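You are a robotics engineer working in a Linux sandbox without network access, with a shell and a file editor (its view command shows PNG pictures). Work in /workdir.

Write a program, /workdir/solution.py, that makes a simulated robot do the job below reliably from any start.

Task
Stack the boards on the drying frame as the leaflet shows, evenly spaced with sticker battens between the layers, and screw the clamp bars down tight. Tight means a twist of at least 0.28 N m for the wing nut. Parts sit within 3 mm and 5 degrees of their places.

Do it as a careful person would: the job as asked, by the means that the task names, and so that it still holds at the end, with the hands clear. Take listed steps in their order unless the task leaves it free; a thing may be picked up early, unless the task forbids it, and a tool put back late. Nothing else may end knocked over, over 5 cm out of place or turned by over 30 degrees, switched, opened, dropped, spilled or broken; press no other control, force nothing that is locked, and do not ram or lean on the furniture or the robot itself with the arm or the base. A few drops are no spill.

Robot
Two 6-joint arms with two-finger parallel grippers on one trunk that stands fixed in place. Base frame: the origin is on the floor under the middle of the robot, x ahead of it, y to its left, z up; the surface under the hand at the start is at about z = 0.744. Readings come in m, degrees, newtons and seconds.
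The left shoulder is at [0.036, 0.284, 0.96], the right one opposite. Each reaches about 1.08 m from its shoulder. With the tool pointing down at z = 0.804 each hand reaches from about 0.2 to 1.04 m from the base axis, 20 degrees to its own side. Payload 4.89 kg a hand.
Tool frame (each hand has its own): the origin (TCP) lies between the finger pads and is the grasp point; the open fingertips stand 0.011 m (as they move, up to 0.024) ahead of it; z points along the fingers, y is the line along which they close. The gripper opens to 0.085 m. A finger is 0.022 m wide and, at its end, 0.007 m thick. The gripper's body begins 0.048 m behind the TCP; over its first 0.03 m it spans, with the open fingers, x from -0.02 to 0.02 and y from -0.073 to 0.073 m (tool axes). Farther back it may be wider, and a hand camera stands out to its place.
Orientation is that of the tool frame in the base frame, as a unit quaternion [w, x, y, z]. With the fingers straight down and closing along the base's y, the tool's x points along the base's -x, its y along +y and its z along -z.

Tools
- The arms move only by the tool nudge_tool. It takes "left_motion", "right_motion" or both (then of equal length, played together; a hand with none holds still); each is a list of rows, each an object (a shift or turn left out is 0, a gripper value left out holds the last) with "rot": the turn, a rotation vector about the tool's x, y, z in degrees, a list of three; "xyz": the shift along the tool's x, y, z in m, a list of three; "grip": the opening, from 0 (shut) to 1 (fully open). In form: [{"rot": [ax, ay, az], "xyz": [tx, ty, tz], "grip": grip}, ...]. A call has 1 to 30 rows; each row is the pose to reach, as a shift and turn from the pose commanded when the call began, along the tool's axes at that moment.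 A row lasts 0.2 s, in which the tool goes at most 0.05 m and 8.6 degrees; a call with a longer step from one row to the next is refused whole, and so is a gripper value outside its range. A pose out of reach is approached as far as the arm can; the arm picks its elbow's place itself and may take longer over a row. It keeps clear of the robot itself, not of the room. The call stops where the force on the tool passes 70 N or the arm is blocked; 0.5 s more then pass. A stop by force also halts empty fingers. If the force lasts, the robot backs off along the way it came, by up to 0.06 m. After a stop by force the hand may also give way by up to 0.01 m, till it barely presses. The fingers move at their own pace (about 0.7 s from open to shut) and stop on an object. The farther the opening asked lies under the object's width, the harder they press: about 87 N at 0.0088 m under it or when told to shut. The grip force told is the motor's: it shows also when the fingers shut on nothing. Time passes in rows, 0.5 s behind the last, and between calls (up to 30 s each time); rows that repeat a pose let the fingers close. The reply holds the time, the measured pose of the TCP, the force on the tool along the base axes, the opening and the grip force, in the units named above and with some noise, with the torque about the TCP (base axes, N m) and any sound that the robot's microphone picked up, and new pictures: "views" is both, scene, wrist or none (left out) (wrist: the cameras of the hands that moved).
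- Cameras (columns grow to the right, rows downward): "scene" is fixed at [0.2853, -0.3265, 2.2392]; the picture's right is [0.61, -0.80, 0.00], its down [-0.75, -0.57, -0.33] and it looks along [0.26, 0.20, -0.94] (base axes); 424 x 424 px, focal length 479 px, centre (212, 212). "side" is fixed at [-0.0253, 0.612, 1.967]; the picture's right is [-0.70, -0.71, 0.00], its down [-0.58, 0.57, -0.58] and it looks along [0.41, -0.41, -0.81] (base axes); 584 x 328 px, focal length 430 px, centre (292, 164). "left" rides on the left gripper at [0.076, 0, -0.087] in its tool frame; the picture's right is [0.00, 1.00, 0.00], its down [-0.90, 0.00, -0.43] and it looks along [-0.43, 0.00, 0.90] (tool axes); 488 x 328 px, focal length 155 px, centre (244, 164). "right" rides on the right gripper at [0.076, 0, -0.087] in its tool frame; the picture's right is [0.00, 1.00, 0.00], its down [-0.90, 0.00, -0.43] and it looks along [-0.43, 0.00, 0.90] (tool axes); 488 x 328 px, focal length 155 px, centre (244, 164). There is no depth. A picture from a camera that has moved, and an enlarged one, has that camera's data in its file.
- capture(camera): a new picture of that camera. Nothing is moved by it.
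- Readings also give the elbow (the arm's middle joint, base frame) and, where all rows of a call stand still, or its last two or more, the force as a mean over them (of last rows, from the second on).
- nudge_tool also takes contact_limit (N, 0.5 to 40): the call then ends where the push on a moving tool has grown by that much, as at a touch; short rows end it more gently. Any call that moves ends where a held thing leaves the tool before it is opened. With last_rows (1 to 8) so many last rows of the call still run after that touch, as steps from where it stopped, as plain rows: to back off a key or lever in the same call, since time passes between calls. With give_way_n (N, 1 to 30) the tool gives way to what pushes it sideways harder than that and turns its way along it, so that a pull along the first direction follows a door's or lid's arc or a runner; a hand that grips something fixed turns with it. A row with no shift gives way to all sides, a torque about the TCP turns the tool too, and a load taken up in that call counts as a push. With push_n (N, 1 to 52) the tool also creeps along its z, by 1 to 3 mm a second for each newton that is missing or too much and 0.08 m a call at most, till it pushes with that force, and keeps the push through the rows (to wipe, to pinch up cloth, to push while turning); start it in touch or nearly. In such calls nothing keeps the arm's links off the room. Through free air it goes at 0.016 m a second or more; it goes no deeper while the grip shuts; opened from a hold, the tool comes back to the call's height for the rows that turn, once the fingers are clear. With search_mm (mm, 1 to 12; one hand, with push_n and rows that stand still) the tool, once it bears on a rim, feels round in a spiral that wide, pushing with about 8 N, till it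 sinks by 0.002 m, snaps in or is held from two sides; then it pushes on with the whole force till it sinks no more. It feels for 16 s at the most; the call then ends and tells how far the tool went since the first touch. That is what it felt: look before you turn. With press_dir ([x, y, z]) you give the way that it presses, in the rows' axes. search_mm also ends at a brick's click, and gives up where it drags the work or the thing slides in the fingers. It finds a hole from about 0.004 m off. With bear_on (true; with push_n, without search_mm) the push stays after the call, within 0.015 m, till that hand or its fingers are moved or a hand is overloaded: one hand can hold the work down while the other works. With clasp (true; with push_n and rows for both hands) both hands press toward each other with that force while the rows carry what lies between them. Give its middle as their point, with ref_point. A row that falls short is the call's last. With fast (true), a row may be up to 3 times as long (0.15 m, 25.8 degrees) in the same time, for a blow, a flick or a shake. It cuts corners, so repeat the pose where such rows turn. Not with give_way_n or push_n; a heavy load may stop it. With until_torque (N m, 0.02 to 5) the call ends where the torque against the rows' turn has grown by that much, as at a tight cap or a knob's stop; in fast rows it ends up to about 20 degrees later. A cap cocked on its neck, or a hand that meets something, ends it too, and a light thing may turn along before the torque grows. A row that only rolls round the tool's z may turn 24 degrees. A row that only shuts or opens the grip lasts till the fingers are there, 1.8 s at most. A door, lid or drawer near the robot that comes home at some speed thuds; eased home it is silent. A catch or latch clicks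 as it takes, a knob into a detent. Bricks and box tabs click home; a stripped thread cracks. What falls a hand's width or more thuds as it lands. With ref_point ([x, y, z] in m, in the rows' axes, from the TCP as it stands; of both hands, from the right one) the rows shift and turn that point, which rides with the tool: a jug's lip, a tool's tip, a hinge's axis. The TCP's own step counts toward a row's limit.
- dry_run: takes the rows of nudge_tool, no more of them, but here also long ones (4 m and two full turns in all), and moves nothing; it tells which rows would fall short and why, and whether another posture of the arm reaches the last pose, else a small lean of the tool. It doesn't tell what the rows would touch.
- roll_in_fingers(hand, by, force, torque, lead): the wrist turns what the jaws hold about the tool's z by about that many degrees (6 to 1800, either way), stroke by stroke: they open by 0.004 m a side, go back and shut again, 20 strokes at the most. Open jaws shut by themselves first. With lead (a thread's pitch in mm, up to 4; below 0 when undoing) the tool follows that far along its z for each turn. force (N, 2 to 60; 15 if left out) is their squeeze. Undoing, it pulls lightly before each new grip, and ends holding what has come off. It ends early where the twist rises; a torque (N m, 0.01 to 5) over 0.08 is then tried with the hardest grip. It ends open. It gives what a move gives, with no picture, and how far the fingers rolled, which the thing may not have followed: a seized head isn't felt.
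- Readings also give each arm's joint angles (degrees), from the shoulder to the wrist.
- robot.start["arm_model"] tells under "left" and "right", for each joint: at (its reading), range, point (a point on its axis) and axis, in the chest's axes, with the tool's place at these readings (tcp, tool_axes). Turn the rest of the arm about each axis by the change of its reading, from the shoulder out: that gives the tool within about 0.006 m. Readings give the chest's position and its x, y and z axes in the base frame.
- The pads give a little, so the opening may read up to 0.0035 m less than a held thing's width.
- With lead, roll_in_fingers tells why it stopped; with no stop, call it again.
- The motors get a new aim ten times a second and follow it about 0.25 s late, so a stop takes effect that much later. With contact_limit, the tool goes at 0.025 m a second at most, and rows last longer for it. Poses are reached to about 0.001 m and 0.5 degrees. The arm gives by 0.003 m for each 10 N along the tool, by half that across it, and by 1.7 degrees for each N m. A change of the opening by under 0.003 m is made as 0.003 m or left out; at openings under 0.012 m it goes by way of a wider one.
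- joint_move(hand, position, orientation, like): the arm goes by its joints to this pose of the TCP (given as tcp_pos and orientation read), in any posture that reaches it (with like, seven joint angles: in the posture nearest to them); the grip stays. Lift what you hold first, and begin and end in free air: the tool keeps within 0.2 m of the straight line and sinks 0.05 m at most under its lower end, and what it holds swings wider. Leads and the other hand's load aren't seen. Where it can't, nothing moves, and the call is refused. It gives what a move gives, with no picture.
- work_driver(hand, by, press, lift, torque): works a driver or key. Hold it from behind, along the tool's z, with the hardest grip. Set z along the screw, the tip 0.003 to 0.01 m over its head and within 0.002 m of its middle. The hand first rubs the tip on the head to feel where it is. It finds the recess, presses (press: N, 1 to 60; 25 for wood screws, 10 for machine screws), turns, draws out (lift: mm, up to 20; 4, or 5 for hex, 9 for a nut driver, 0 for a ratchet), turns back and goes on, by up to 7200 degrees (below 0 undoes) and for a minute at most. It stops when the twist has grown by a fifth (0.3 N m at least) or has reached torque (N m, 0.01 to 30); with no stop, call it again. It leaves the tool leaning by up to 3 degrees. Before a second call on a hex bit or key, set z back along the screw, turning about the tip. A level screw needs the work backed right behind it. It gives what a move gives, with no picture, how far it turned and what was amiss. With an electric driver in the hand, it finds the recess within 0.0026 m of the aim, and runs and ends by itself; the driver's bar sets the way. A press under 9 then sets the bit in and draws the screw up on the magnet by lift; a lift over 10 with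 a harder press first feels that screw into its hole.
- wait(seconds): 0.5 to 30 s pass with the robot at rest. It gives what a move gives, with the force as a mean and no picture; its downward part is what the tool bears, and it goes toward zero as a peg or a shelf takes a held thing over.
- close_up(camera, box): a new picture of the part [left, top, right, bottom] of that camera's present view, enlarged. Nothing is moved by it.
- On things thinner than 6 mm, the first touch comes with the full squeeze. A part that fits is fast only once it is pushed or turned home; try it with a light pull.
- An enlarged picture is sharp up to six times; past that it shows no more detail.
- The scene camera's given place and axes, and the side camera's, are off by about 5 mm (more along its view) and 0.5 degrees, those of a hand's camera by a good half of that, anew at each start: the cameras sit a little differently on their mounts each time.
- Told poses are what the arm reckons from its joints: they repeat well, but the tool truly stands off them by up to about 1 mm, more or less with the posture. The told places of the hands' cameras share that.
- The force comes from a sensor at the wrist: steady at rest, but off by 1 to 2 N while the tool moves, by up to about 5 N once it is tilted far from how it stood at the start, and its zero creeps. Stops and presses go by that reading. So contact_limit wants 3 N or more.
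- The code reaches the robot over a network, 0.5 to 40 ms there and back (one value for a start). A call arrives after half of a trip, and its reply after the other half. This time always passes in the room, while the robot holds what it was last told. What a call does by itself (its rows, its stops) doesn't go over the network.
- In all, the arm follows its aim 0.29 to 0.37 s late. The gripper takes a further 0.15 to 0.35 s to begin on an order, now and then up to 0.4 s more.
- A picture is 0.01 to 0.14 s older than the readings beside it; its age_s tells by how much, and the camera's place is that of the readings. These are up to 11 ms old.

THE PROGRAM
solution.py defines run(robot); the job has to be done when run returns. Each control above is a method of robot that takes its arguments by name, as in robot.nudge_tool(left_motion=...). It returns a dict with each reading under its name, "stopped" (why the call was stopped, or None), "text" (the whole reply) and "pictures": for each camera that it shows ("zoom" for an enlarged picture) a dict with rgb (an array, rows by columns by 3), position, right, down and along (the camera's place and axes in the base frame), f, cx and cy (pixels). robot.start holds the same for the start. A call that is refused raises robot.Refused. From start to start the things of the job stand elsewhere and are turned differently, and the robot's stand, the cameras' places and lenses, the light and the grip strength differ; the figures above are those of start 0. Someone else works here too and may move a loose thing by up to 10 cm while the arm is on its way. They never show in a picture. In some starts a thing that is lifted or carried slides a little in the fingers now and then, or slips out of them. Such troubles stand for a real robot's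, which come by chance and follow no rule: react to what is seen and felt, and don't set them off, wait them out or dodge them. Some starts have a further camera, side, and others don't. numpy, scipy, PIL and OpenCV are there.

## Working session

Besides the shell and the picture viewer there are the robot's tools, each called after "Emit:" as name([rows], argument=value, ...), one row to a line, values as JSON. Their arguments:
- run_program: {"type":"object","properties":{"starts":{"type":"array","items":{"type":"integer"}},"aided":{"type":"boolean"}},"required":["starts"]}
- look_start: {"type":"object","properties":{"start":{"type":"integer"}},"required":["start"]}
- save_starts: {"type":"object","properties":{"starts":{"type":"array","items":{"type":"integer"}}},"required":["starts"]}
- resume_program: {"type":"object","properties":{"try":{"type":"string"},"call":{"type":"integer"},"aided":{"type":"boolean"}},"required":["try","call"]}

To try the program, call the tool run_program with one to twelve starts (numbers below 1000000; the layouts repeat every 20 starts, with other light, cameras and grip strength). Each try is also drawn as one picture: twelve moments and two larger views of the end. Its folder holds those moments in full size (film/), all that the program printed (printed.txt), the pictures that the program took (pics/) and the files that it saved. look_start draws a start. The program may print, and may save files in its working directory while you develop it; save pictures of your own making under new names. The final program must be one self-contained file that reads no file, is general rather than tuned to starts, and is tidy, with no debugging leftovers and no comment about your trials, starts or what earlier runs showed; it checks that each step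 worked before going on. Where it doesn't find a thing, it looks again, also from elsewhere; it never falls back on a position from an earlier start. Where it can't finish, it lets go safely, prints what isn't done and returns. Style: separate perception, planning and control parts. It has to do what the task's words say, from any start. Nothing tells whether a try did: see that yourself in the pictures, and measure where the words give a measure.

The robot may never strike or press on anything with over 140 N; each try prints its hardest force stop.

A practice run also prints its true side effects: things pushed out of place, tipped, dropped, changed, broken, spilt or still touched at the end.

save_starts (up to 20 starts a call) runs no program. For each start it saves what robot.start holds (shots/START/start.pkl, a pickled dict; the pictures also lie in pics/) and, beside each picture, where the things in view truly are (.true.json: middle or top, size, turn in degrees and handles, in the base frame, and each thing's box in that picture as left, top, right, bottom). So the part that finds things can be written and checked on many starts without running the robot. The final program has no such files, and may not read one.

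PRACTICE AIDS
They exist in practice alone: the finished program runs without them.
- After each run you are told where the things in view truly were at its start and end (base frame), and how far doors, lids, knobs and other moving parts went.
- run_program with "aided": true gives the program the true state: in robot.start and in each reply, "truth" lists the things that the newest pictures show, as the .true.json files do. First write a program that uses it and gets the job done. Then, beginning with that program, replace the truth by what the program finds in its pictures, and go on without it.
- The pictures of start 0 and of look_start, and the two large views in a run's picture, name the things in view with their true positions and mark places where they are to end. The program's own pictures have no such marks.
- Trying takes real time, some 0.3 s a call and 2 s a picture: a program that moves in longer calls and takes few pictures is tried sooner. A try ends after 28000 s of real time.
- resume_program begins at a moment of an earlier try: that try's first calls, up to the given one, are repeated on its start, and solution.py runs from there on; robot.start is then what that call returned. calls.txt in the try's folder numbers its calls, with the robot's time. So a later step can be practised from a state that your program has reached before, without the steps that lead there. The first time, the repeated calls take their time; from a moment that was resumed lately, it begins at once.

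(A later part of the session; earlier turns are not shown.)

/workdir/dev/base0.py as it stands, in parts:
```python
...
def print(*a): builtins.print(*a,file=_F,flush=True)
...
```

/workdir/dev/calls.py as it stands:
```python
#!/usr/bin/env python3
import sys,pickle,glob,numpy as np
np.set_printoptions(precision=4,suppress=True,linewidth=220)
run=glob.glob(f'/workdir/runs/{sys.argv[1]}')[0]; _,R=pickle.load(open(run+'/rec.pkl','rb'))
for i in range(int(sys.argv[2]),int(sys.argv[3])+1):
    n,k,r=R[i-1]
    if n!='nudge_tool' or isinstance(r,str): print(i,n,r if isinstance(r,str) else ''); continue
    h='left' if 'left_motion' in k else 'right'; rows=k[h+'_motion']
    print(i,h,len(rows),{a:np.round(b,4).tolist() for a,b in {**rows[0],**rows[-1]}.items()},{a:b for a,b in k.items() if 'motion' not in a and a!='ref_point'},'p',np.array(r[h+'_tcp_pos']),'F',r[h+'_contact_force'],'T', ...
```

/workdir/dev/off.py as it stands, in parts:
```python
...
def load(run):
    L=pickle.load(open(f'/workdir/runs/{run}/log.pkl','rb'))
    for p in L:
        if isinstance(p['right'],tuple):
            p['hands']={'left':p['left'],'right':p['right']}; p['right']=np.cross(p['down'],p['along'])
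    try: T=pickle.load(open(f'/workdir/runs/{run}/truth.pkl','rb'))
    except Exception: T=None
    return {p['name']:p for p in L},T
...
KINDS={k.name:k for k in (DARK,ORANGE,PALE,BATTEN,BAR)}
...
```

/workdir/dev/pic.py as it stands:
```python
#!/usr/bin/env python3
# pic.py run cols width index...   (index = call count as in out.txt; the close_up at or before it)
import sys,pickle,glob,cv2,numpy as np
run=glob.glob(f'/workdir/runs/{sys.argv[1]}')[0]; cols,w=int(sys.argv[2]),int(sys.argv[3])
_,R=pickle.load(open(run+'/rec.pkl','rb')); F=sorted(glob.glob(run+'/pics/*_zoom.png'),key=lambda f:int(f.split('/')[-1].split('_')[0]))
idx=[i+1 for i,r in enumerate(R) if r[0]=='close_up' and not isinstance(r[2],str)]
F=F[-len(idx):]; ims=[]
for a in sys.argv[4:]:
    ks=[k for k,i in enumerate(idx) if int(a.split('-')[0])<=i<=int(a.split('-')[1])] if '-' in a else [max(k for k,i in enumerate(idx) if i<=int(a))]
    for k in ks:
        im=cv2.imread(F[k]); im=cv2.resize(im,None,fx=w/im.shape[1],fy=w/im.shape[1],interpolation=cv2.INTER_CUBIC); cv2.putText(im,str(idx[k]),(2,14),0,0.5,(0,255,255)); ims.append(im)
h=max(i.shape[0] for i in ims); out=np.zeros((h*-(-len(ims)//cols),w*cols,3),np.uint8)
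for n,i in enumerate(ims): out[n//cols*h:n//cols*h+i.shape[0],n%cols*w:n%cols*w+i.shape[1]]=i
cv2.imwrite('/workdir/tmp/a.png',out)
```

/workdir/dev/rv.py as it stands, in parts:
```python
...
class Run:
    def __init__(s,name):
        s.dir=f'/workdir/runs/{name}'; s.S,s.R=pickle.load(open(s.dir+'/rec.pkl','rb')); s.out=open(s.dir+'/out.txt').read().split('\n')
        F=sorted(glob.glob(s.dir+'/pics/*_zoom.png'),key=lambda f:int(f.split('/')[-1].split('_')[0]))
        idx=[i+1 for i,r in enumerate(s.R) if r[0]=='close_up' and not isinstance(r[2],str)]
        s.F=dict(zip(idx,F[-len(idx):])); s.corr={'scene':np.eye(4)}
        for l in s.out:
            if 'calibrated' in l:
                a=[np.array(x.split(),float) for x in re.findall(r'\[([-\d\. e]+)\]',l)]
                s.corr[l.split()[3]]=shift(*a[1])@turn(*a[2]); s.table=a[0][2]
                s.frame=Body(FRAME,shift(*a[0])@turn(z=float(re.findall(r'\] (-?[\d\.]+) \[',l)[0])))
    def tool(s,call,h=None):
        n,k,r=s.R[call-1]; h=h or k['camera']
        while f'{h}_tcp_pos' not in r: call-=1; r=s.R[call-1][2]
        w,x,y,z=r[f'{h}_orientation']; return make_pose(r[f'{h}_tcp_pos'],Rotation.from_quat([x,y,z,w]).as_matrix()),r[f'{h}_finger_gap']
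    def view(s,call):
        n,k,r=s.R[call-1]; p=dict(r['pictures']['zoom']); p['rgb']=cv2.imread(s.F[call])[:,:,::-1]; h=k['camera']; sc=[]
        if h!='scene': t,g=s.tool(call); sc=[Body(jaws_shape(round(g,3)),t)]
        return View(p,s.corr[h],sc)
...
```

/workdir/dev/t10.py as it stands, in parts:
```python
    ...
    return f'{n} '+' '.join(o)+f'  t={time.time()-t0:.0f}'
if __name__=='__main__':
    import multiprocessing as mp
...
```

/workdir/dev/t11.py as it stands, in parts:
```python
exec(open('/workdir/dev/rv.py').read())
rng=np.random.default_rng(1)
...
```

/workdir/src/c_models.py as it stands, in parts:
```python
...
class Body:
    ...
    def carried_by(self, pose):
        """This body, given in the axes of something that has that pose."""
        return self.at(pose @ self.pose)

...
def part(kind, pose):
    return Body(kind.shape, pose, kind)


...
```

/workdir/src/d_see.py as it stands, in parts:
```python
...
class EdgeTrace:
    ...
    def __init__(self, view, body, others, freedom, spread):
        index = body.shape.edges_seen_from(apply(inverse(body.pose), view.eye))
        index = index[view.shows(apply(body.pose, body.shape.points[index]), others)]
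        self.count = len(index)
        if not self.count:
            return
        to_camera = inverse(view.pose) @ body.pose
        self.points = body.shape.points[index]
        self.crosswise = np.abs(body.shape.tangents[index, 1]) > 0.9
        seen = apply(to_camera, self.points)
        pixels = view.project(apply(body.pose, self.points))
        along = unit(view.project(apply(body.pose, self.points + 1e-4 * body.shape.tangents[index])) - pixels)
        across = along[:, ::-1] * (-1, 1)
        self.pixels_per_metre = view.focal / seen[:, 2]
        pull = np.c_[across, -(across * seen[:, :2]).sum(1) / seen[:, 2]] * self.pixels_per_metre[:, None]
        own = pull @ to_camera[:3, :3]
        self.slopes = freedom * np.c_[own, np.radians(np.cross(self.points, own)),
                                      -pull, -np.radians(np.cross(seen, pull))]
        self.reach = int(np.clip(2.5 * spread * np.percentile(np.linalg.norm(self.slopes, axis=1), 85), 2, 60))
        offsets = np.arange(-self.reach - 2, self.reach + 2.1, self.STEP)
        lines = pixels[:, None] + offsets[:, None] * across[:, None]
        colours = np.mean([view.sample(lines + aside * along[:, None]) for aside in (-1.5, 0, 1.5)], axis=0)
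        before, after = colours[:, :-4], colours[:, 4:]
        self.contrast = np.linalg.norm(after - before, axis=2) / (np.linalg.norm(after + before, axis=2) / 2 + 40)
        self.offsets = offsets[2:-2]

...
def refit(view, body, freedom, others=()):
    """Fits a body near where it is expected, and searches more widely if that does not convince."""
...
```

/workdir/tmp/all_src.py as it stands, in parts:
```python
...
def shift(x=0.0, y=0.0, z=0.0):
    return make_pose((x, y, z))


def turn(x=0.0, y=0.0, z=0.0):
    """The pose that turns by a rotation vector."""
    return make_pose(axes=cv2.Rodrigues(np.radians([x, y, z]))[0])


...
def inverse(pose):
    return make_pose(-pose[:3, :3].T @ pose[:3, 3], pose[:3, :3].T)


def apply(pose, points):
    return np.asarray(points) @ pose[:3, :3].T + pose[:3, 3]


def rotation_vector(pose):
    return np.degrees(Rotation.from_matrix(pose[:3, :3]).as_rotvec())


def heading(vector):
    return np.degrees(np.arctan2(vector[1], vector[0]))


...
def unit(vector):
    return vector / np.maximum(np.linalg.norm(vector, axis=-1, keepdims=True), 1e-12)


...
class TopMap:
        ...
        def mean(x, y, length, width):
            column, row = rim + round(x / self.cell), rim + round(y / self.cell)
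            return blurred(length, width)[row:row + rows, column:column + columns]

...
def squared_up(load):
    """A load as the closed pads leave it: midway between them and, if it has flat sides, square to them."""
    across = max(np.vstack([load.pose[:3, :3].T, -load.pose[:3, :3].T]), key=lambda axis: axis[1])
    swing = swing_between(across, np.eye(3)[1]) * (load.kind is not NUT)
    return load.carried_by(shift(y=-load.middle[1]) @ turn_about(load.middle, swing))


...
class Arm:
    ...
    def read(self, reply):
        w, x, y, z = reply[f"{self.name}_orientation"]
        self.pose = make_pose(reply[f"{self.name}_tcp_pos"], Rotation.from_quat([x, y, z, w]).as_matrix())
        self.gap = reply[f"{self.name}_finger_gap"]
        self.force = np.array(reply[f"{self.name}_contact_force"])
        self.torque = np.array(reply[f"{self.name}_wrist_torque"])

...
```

View /workdir/tmp/a.png

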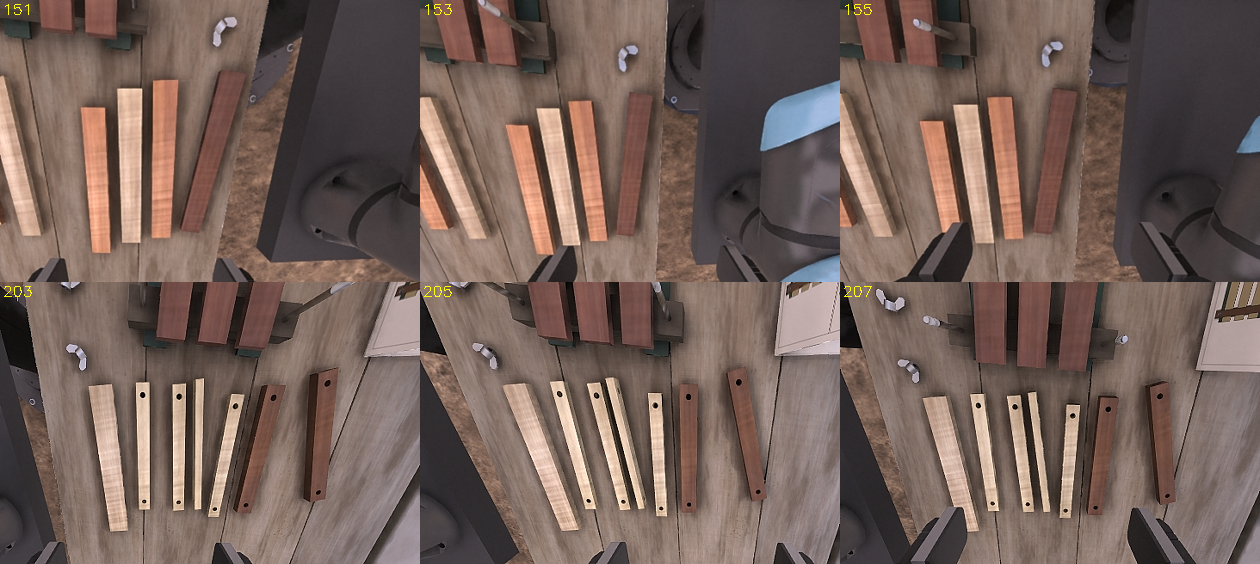

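```bash
cd /workdir && python3 dev/calls.py 025_start14 125 127 | cut -c1-220; python3 dev/calls.py 025_start14 137 140 | cut -c1-230; python3 dev/calls.py 025_start14 258 261 | cut -c1-230; dev/L 025_start14 0 36 200; dev/L 025_start14 214 262 120 | grep load; python3 - <<'EOF'
import json,glob
for s in (2,8,9,14):
    f=sorted(glob.glob(f'/workdir/shots/{s}/pics/*scene*.true.json'))[0]
    T=json.load(open(f)); T=T if isinstance(T,list) else T.get('things',T)
    print(s,{t['name']:t.get('size') for t in T if 'bat' in t['name'] or 'dark' in t['name'] or 'bar' in t['name'] or 'frame' in t['name']})
EOF
python3 dev/pic.py 025_start14 3 420 128 130 136 141 232 262
```

```text
125 right 13 {'xyz': [0.0006, 0.0002, 0.0398], 'rot': [-0.0324, 0.0006, -0.036]} {'contact_limit': 5.0} p [ 0.5745 -0.3105  0.7721] F [0.4, 0.2, -0.3] T [-0.02, 0.06, -0.01] gap 0.038 0.1 
126 right 1 {'grip': 0.1706} {} p [ 0.5744 -0.3105  0.7722] F [0.2, -0.3, -0.6] T [-0.01, 0.05, -0.01] gap 0.0241 75.8 
127 right 4 {'xyz': [0.0, 0.0, -0.004], 'rot': [0.0, 0.0, 0.0]} {} p [ 0.5746 -0.3106  0.7758] F [0.4, -0.2, -1.5] T [0.01, 0.05, 0.0] gap 0.0241 76.0 
137 right 2 {'xyz': [-0.0001, 0.0004, 0.0031], 'rot': [0.0646, -0.619, 0.0054]} {} p [ 0.6035 -0.0844  0.9361] F [-0.1, -0.7, -0.7] T [0.05, 0.0, -0.01] gap 0.0241 75.8 
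138 right 13 {'xyz': [-0.0003, -0.0, 0.017], 'rot': [-0.0304, -0.0451, 0.0538]} {'contact_limit': 5.0} p [ 0.6035 -0.0845  0.919 ] F [0.3, 0.3, -0.6] T [-0.05, 0.07, 0.01] gap 0.0241 75.6 
139 right 18 {'xyz': [-0.0015, 0.0, 0.083], 'rot': [0.0, 0.0, 0.0]} {'contact_limit': 8} p [ 0.6041 -0.0846  0.8374] F [1.4, -0.5, 1.9] T [0.08, -0.27, -0.03] gap 0.0241 76.3 
140 right 5 {'xyz': [-0.0001, 0.0, 0.003], 'rot': [0.0, 0.0, 0.0]} {'contact_limit': 5.0} p [ 0.6042 -0.0843  0.8362] F [-0.2, -0.2, 4.9] T [-0.02, -0.6, 0.01] gap 0.0241 75.5 
258 right 3 {'xyz': [-0.0005, 0.0, 0.0066], 'rot': [0.0, 0.0, 0.0]} {'contact_limit': 8} p [0.5887 0.1358 0.8358] F [-0.8, 0.0, -0.4] T [-0.1, -0.08, -0.02] gap 0.0241 74.9 stopped in row 3 (right hand):
259 right 2 {'xyz': [-0.0003, 0.0, 0.0045], 'rot': [0.0, 0.0, 0.0]} {'contact_limit': 8} p [0.5887 0.1359 0.8358] F [-0.4, 0.2, -0.5] T [-0.07, -0.08, -0.01] gap 0.0241 76.0 stopped in row 2 (right hand):
260 right 9 {'xyz': [-0.0006, 0.0, 0.0075], 'rot': [0.0, 0.0, 0.0]} {'contact_limit': 5.0} p [0.5887 0.1359 0.8357] F [-0.1, 0.1, -0.1] T [-0.05, 0.05, 0.03] gap 0.0241 75.6 stopped in row 4 (right hand):
261 right 9 {'xyz': [-0.0005, 0.0, 0.0074], 'rot': [0.0, 0.0, 0.0]} {'contact_limit': 5.0} p [0.5887 0.1359 0.8358] F [-0.2, -0.1, 0.2] T [-0.03, -0.09, -0.01] gap 0.0241 76.0 stopped in row 4 (right hand):
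[19 33s] calibrated right 0.8652035745141877 [0.6207 0.0261 0.7455] 94.36844814914659 [-0.0002 0.0002 -0.001 ] [ 0.1476 -0.0152 0.1422]
[34 64s] calibrated left 0.8975112612671595 [0.6197 0.0257 0.7448] 94.22820322996066 [ 0.0029 -0.0016 -0.0027] [-0.2112 0.0561 0.1602]
[219 364s] load 0.75 0.7 [-1.1 0.9 4.9]mm [-0.11 0.87 -0.26]deg gap 0.0241
[221 366s] load 1.0 1.0 [ 0.5 -0.4 0.2]mm [ 0.04 0.91 -0.08]deg gap 0.0241
[223 370s] load 1.0 1.0 [ 0.3 0.2 -0.2]mm [-0.02 0.42 0.1 ]deg gap 0.0241
[227 373s] load 1.0 1.0 [-0.1 0.1 0.2]mm [-0. -0.22 -0.04]deg gap 0.0241
[232 384s] load 0.83 0.65 [-0.1 -0.2 1. ]mm [0.01 0.25 0.08]deg gap 0.0241
[234 388s] load 0.99 0.95 [-0.1 0.3 -0.8]mm [-0.03 -0.02 0.05]deg gap 0.0241
[236 390s] load 1.0 1.0 [ 0.1 0. -0.1]mm [-0.01 0. -0.07]deg gap 0.0241
[240 393s] load 0.99 0.95 [-0.3 -0.3 -0.1]mm [ 0.02 -0.26 -0.07]deg gap 0.0241
[245 403s] load 0.8 0.8 [-0.8 0.6 7.3]mm [ 0.02 6.34 -0.12]deg gap 0.0241
[247 408s] load 0.96 1.0 [ 1.1 0. -0.8]mm [ 0.01 -2.91 -0.03]deg gap 0.0241
[249 410s] load 1.0 1.0 [-0.4 -0.1 -1.1]mm [ 0.01 -0.34 -0.01]deg gap 0.0241
[253 413s] load 0.96 0.95 [ 0. -0.3 -0.8]mm [ 0.03 -0.68 0.01]deg gap 0.0241
[262 428s] load 0.82 0.64 [0.5 0.1 0.1]mm [-0.02 0.29 0.2 ]deg gap 0.0241
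2 {'drying frame': [0.3, 0.25, 0.16], 'dark board': [0.3, 0.042, 0.018], 'sticker batten': [0.25, 0.024, 0.014], 'clamp bar': [0.25, 0.032, 0.022]}
8 {'drying frame': [0.3, 0.25, 0.16], 'dark board': [0.3, 0.042, 0.018], 'sticker batten': [0.25, 0.024, 0.014], 'clamp bar': [0.25, 0.032, 0.022]}
9 {'drying frame': [0.3, 0.25, 0.16], 'dark board': [0.3, 0.042, 0.018], 'sticker batten': [0.25, 0.024, 0.014], 'clamp bar': [0.25, 0.032, 0.022]}
14 {'drying frame': [0.3, 0.25, 0.16], 'dark board': [0.3, 0.042, 0.018], 'sticker batten': [0.25, 0.024, 0.014], 'clamp bar': [0.25, 0.032, 0.022]}
```

View /workdir/tmp/a.png

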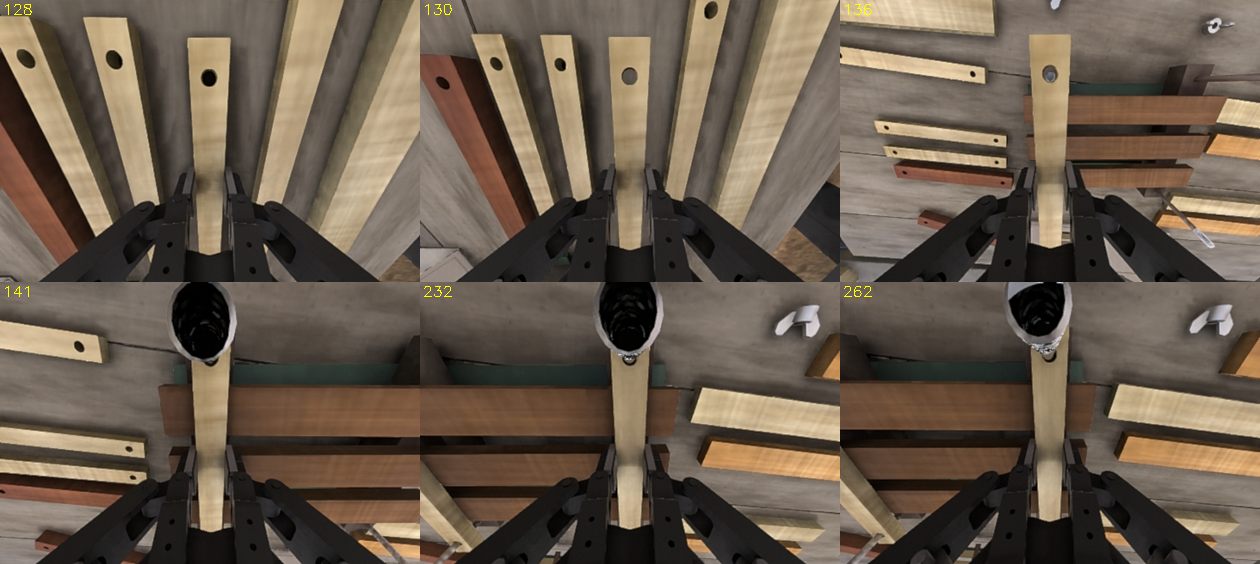

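```bash
cd /workdir && cat > dev/t12.py <<'EOF'
exec(open('/workdir/dev/rv.py').read())
def firsts(r):
    out=[]; kind=None; g=None
    for l in r.out:
        if not l.startswith('['): continue
        n=int(l[1:].split()[0])
        if 'SLOT' in l: kind=KINDS.get(l.split(None,4)[4].strip())
        if ' grasp ' in l and 'inf' not in l: g=np.array(re.findall(r'\[([-\d\. e]+)\]',l)[0].split(),float); ax=np.array(re.findall(r'\[([-\d\. e]+)\]',l)[1].split(),float)
        if ' load ' in l and g is not None and kind:
            h=r.R[n-1][1]['camera']; t,gap=r.tool(n); t0,_=r.tool(n-2,h)
            x=unit(t0[:3,0]*(1,1,0)); s=np.sign(g[0]); P=shift(*t0[:2,3],r.table)@turn(z=heading(x))@shift(-abs(g[0]),-s*g[1])
            b=part(kind,t@inverse(t0)@P)
            if abs(t0[2,0])<0.1: out.append((n,b,t,gap,round(np.degrees(np.arcsin(t0[2,1])))))
            g=None
    return out
RR=[Run(n) for n in ('023_start0','023_start1','023_start4','023_start5','025_start7','025_start8','025_start9','025_start14')]
if __name__=='__main__':
  def test(tag):
    print(tag)
    for r in RR:
        D={}
        for n,b,t,gap,roll in firsts(r):
            if roll: continue
            v=r.view(n); f=b
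            for _ in range(2): f=refit(v,f,(0.003, 0.0005, 0.002, 0.3, 2, 0.3)).body
            d=inverse(b.pose)@f.pose; p=apply(inverse(b.pose),t[:3,3])*(1,0,0)
            D.setdefault(b.kind.name[:4],[]).append([*(apply(d,p)-p)[[0,2]]*1000,rotation_vector(d)[1]])
        print(r.dir[-8:],' '.join(f'{k}{np.round(np.mean(v,0),1)}' for k,v in D.items()))
  test('now')
  src=open('/workdir/src/d_see.py').read()
  src=src.replace("self.contrast = np.linalg.norm(after - before, axis=2) / (np.linalg.norm(after + before, axis=2) / 2 + 40)",
   "self.contrast = np.linalg.norm(after - before, axis=2) / (ndimage.maximum_filter1d(np.linalg.norm(after + before, axis=2) / 2,13,axis=1)*0.8 + 40)")
  exec(src); test('maxnorm')
EOF
python3 dev/t12.py
```

```text
now
3_start0 dark[ 0.4 -0.  -0. ] stic[-0.6  2.1  0.5] oran[-3.   3.8 -1.4] pale[-0.2  0.6  0.2] clam[-0.1 -0.   0.1]
3_start1 dark[-0.7 -0.1  0.2]
3_start4 dark[-0.2 -0.2 -0.2] stic[-0.5  1.5  0.5] oran[ 0.4 -0.   0.1] pale[0.2 0.2 0.2] clam[-0.3 -0.4  0.1]
3_start5 dark[0.2 0.  0.2] stic[-0.1  2.1  0.5] oran[-0.5  0.6  0. ] pale[0.3 0.9 0. ] clam[ 0.1  0.6 -0.1]
5_start7 dark[ 0.3 -1.2 -0. ] stic[-0.7  2.7  0.3] oran[-0.7  0.5  0.1] pale[-0.1 -0.7  0.3] clam[-0.4 -1.5  0.8]
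5_start8 dark[-0.6 -0.2  0.4] stic[-0.3  0.7  0.5] oran[-0.1  1.1  0.3]
5_start9 dark[ 0.  -0.1 -0.3] stic[-0.5  2.   1. ] oran[0.1 1.5 0.6]
_start14 dark[0.6 0.3 0.3] stic[-0.3  3.   0.5] oran[-0.3  0.5  0.2] pale[0.2 1.1 0.3] clam[-0.2 -0.1 -0.8]
maxnorm
3_start0 dark[ 0.5 -0.3  0. ] stic[-0.4  1.2  0.6] oran[-2.9  3.6 -1.5] pale[-0.1  0.1  0.1] clam[-0.1 -0.  -0.1]
3_start1 dark[-0.6 -0.4  0.2]
3_start4 dark[-0.1 -0.2 -0.3] stic[-0.3  0.8  0.6] oran[ 0.4 -0.5 -0. ] pale[ 0.3 -0.3  0.1] clam[-0.3 -0.4 -0.1]
3_start5 dark[ 0.2 -0.1  0.2] stic[0.  1.5 0.8] oran[-0.4 -0.  -0.1] pale[ 0.3  0.3 -0. ] clam[ 0.1  0.6 -0.3]
5_start7 dark[ 0.4 -1.4  0. ] stic[-0.2  1.3  0.9] oran[-0.6 -0.2  0. ] pale[-0.  -1.4  0.2] clam[-0.4  0.6 -1. ]
5_start8 dark[-0.5 -0.4  0.4] stic[-0.3 -0.2  0.4] oran[0.  0.4 0.2]
5_start9 dark[ 0.1 -0.4 -0.4] stic[-0.2  0.4  1.1] oran[0.2 0.7 0.4]
_start14 dark[0.6 0.1 0.3] stic[0.  1.4 0.3] oran[-0.2  0.   0.1] pale[0.3 0.4 0.2] clam[-0.3 -4.  -2.7]
```

```bash
cd /workdir && cat > dev/t13.py <<'EOF'
__name__='x'; exec(open('/workdir/dev/t12.py').read())
def test(tag):
    print(tag); A=[]
    for r in RR:
        for n,b,t,gap,roll in firsts(r):
            v=r.view(n)
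            if roll:
                res=[]
                for f in (b,squared_up(b.carried_by(inverse(t))).carried_by(t)):
                    for _ in range(2): F=refit(v,f,(0.003, 0.0005, 0.002, 3, 2, 0.3)); f=F.body
                    res.append((round(np.degrees(np.arcsin(f.pose[2,1])),1),round(F.support,2),round(F.end_support,2)))
                if tag!='now': print(r.dir[-8:],n,b.kind.name,'roll',roll,gap,res)
                continue
            F=refit(v,b,(0.003, 0.0005, 0.002, 3, 2, 0.3)); f=F.body
            d=inverse(b.pose)@f.pose; p=apply(inverse(b.pose),t[:3,3])*(1,0,0)
            e=[*(apply(d,p)-p)*1000,*rotation_vector(d),F.support]; A.append(e)
            if abs(e[2])>3.5 or abs(e[4])>2 or abs(e[3])>3: print('  ',r.dir[-8:],n,b.kind.name,np.round(e,1))
    A=np.array(A); print(len(A),'median abs',np.median(np.abs(A),0),'90%',np.percentile(np.abs(A),90,axis=0))
test('now')
src=open('/workdir/src/d_see.py').read()
src=src.replace("self.contrast = np.linalg.norm(after - before, axis=2) / (np.linalg.norm(after + before, axis=2) / 2 + 40)",
   "self.contrast = np.linalg.norm(after - before, axis=2) / (ndimage.maximum_filter1d(np.linalg.norm(after + before, axis=2) / 2,13,axis=1)*0.85 + 40)")
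exec(src); test('maxnorm')
EOF
python3 dev/t13.py
```

```text
now
   3_start0 316 orange board [ -9.  -10.9  14.5  32.9   0.4   0.4   0.3]
   5_start7 502 clamp bar [ 0.1 -0.  -6.2 12.5 -3.5 -0.9  0.5]
   _start14 474 sticker batten [-0.6  0.3  4.1  1.1  1.   0.1  0.9]
   _start14 671 clamp bar [-0.2  0.1  9.8 -0.2 -3.5 -1.4  0.4]
   _start14 693 clamp bar [-0.1 -0.3 -1.5  4.3  1.3 -0.2  0.2]
   _start14 717 clamp bar [-0.  -0.2 -1.7  3.6  0.7 -0.1  0.2]
   _start14 741 clamp bar [ 0.5 -0.  -0.1  4.9  3.3  0.2  0. ]
   _start14 765 clamp bar [ -6.5   2.9  -2.9  -8.6 -12.9  -3.6   0.3]
   _start14 788 clamp bar [-0.  -0.3  0.6  3.4  0.3 -0.2  0.3]
   _start14 812 clamp bar [-0.   0.3 -3.6 -3.3  2.1 -0.2  0.2]
   _start14 836 clamp bar [-0.   0.4 -2.6 -5.   0.5  0.1  0.2]
   _start14 860 clamp bar [ 0.   0.4 -1.  -4.3 -0.2  0.1  0.3]
   _start14 883 clamp bar [-0.   0.3 -2.6 -4.2  0.4  0.1  0.2]
   _start14 907 clamp bar [-0.  -0.2 -2.   3.2  0.3 -0.2  0.2]
   _start14 931 clamp bar [-0.  -0.2 -1.5  3.5  1.  -0.1  0.2]
   _start14 955 clamp bar [-0.  -0.3 -2.9  3.9  1.  -0.1  0.2]
106 median abs [0.405 0.149 0.738 0.632 0.237 0.104 0.988] 90% [1.1   0.296 2.209 3.467 0.86  0.205 1.   ]
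maxnorm
   3_start0 316 orange board [ -9.1 -10.1  15.9  33.3   0.1   0.3   0.3]
3_start4 186 orange board roll 5 0.0429 [(np.float64(-0.9), np.float64(1.0), np.float64(1.0)), (np.float64(-2.6), np.float64(1.0), np.float64(1.0))]
   5_start7 502 clamp bar [ 0.2 -0.5 -0.2  3.6  0.1 -0.1  0.2]
5_start8 98 dark board roll -13 0.0436 [(np.float64(1.1), np.float64(1.0), np.float64(1.0)), (np.float64(10.1), np.float64(0.94), np.float64(0.88))]
5_start8 145 dark board roll 5 0.0428 [(np.float64(-0.8), np.float64(1.0), np.float64(1.0)), (np.float64(-3.0), np.float64(1.0), np.float64(1.0))]
5_start8 169 dark board roll 5 0.0428 [(np.float64(1.3), np.float64(0.92), np.float64(0.97)), (np.float64(-1.7), np.float64(0.92), np.float64(0.97))]
5_start9 240 dark board roll -9 0.0432 [(np.float64(0.1), np.float64(1.0), np.float64(1.0)), (np.float64(5.1), np.float64(0.98), np.float64(0.94))]
5_start9 267 sticker batten roll 9 0.0252 [(np.float64(-1.2), np.float64(1.0), np.float64(1.0)), (np.float64(-4.9), np.float64(1.0), np.float64(1.0))]
5_start9 325 orange board roll -9 0.0432 [(np.float64(0.4), np.float64(1.0), np.float64(1.0)), (np.float64(4.5), np.float64(1.0), np.float64(1.0))]
_start14 418 sticker batten roll 14 0.0256 [(np.float64(-2.9), np.float64(1.0), np.float64(1.0)), (np.float64(-11.0), np.float64(1.0), np.float64(1.0))]
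   _start14 671 clamp bar [-0.2  0.   8.5  0.9 -5.8  0.2  0.5]
   _start14 693 clamp bar [ 0.  -0.3 -0.5  3.2  0.4 -0.1  0.1]
   _start14 717 clamp bar [-4.7 -0.3 -0.1  3.7  1.9 -0.1  0. ]
   _start14 741 clamp bar [ 0.5 -0.  -0.1  4.9  3.3  0.2  0. ]
   _start14 765 clamp bar [-7.1  3.  -1.1 -7.4 -9.  -3.7  0.4]
   _start14 788 clamp bar [-0.  -0.3  0.5  3.4  0.4 -0.1  0.3]
   _start14 812 clamp bar [-0.   0.3 -3.1 -3.5  2.  -0.2  0.2]
   _start14 836 clamp bar [-0.   0.2 -3.9 -5.2  1.2  0.1  0.3]
   _start14 860 clamp bar [-0.   0.2 -3.5 -4.3  1.9 -0.   0.3]
   _start14 883 clamp bar [ 0.   0.3 -1.7 -3.5  1.1 -0.   0. ]
   _start14 907 clamp bar [-0.  -0.3 -2.7  3.6  1.5  0.   0.2]
   _start14 931 clamp bar [ -0.7   0.9   2.4 -10.9  -1.6  -1.9   0.4]
   _start14 955 clamp bar [-0.  -0.3 -2.9  3.8  1.  -0.1  0.2]
106 median abs [0.452 0.146 0.465 0.637 0.257 0.109 1.   ] 90% [1.077 0.31  1.402 3.514 0.911 0.205 1.   ]
```

```bash
cd /workdir && SKIP="would fall\|RESULT pale" dev/L 025_start14 645 712 130; SKIP="xx" dev/L 025_start14 712 1010 130 | grep "RESULT cl"; SKIP="xx" dev/L 025_start7 490 520 130 | grep "RESULT cl"; python3 dev/pic.py 025_start14 2 600 661 683
```

```text
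[645 1005s] frame 0.78 0.85 [-1.2 0.1 0. ]mm [ 0. 0. -0.1]deg
[648 1008s] load 0.99 0.96 [-0.3 0.1 -0.4]mm [-0.02 -0.13 0.05]deg gap 0.032
[652 1016s] seat -0.0 [-0.6 0.8 -2.5] [-0.07 -0.07 0.04] [-0.3 0.2 0. ]mm [ 0.14 0.05 -0.1 ]deg
[657 1023s] frame 0.76 0.72 [ 0.9 -0.1 0. ]mm [0. 0. 0.09]deg
[657 1023s] RESULT clamp bar 0.96 0.92 [-0.3 0.4 0. ]mm [ 0. 0. -0.22]deg
[657 1023s] RESULT clamp bar 0.92 0.88 [-0.5 0.5 0. ]mm [ 0. 0. -0.04]deg
[664 1039s] rolls [(1.0, 0.96), (0.93, 0.76), (0.96, 0.77), (0.67, 0.6), (0.84, 0.75)]
[664 1039s] nut [0.88, 0.77] False [0.4528 0.2902 0.7539] 1.0 [ 0. 0.1 -0.1]mm [-0.13 0. 0. ]deg
[665 1039s] grasp 11.01 left [-0.0153 0. 0.0153] [-0. 0. -1.] 0.0562 room 0.025 roll 0
[667 1042s] still there 0.97 0.99 [0.1 0.3 0.1]mm [0. 0. 0.]deg
[671 1049s] load 0.96 1.0 [-0.9 -0.2 -1. ]mm [ 0.51 -0.3 -0.59]deg gap 0.042
[671 1049s] EXPA False 0.0095 0 0.014 True 0.042
[673 1051s] load 0.94 0.95 [ 0.5 -0.2 0.4]mm [ 0.25 0.06 -0.45]deg gap 0.042
[674 1051s] put down [0.4516 0.29 0.7539] [ 0.0079 0.0133 -0.9999] 53
[676 1055s] load 0.93 0.89 [-0.4 0. -0. ]mm [-0.06 0.34 -0.08]deg gap 0.042
[678 1058s] down 0.0005 [-0.1 0.2 1.6]
[686 1070s] rolls [(0.82, 0.7), (0.92, 0.72), (0.82, 0.63), (0.97, 0.95), (0.69, 0.54)]
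[686 1070s] nut [0.79, 0.74] False [0.449 0.2874 0.7539] 0.97 [ 0. 0.1 -0.3]mm [-3.16 0.56 19.99]deg
[687 1070s] grasp 8.9 left [-0.0115 0.0042 0.0153] [-0. -0. -1.] 0.0548 room 0.0156 roll -126
[689 1074s] still there 0.95 0.9 [0.6 0.6 0.2]mm [0. 0. 0.]deg
[693 1081s] load 0.96 0.98 [ 0.1 0.6 -0.2]mm [ 1.05 -0.2 -1.48]deg gap 0.0408
[693 1081s] EXPA True 0.002 0 0.014 True 0.0408
[695 1082s] load 0.98 0.96 [-0.2 0.2 0.2]mm [ 0.3 -0.05 0.28]deg gap 0.0408
[696 1082s] put down [0.4491 0.2879 0.7539] [-0.323 -0.0256 -0.946 ] -96
[698 1086s] load 0.97 1.0 [ 0.3 0.1 -0.1]mm [0.01 0.12 0.07]deg gap 0.0408
[700 1089s] ~ stopped in row 5 (left hand): touch
[701 1090s] ~ stopped in row 3 (left hand): touch
[701 1090s] down 0.0074 [-1.3 0.7 0.3]
[709 1101s] rolls [(0.88, 0.73), (0.9, 0.78), (0.8, 0.58), (0.99, 0.95), (0.68, 0.64)]
[709 1101s] nut [0.81, 0.73] False [0.4449 0.2813 0.7539] 0.99 [ 0. -0.1 -0.2]mm [-2.43 0.43 20. ]deg
[710 1101s] grasp 8.79 left [-0.0115 0.0042 0.0153] [-0. -0. -1.] 0.0548 room 0.0215 roll -94
[712 1104s] still there 0.98 1.0 [ 0.5 0.3 -0.2]mm [0. 0. 0.]deg
```

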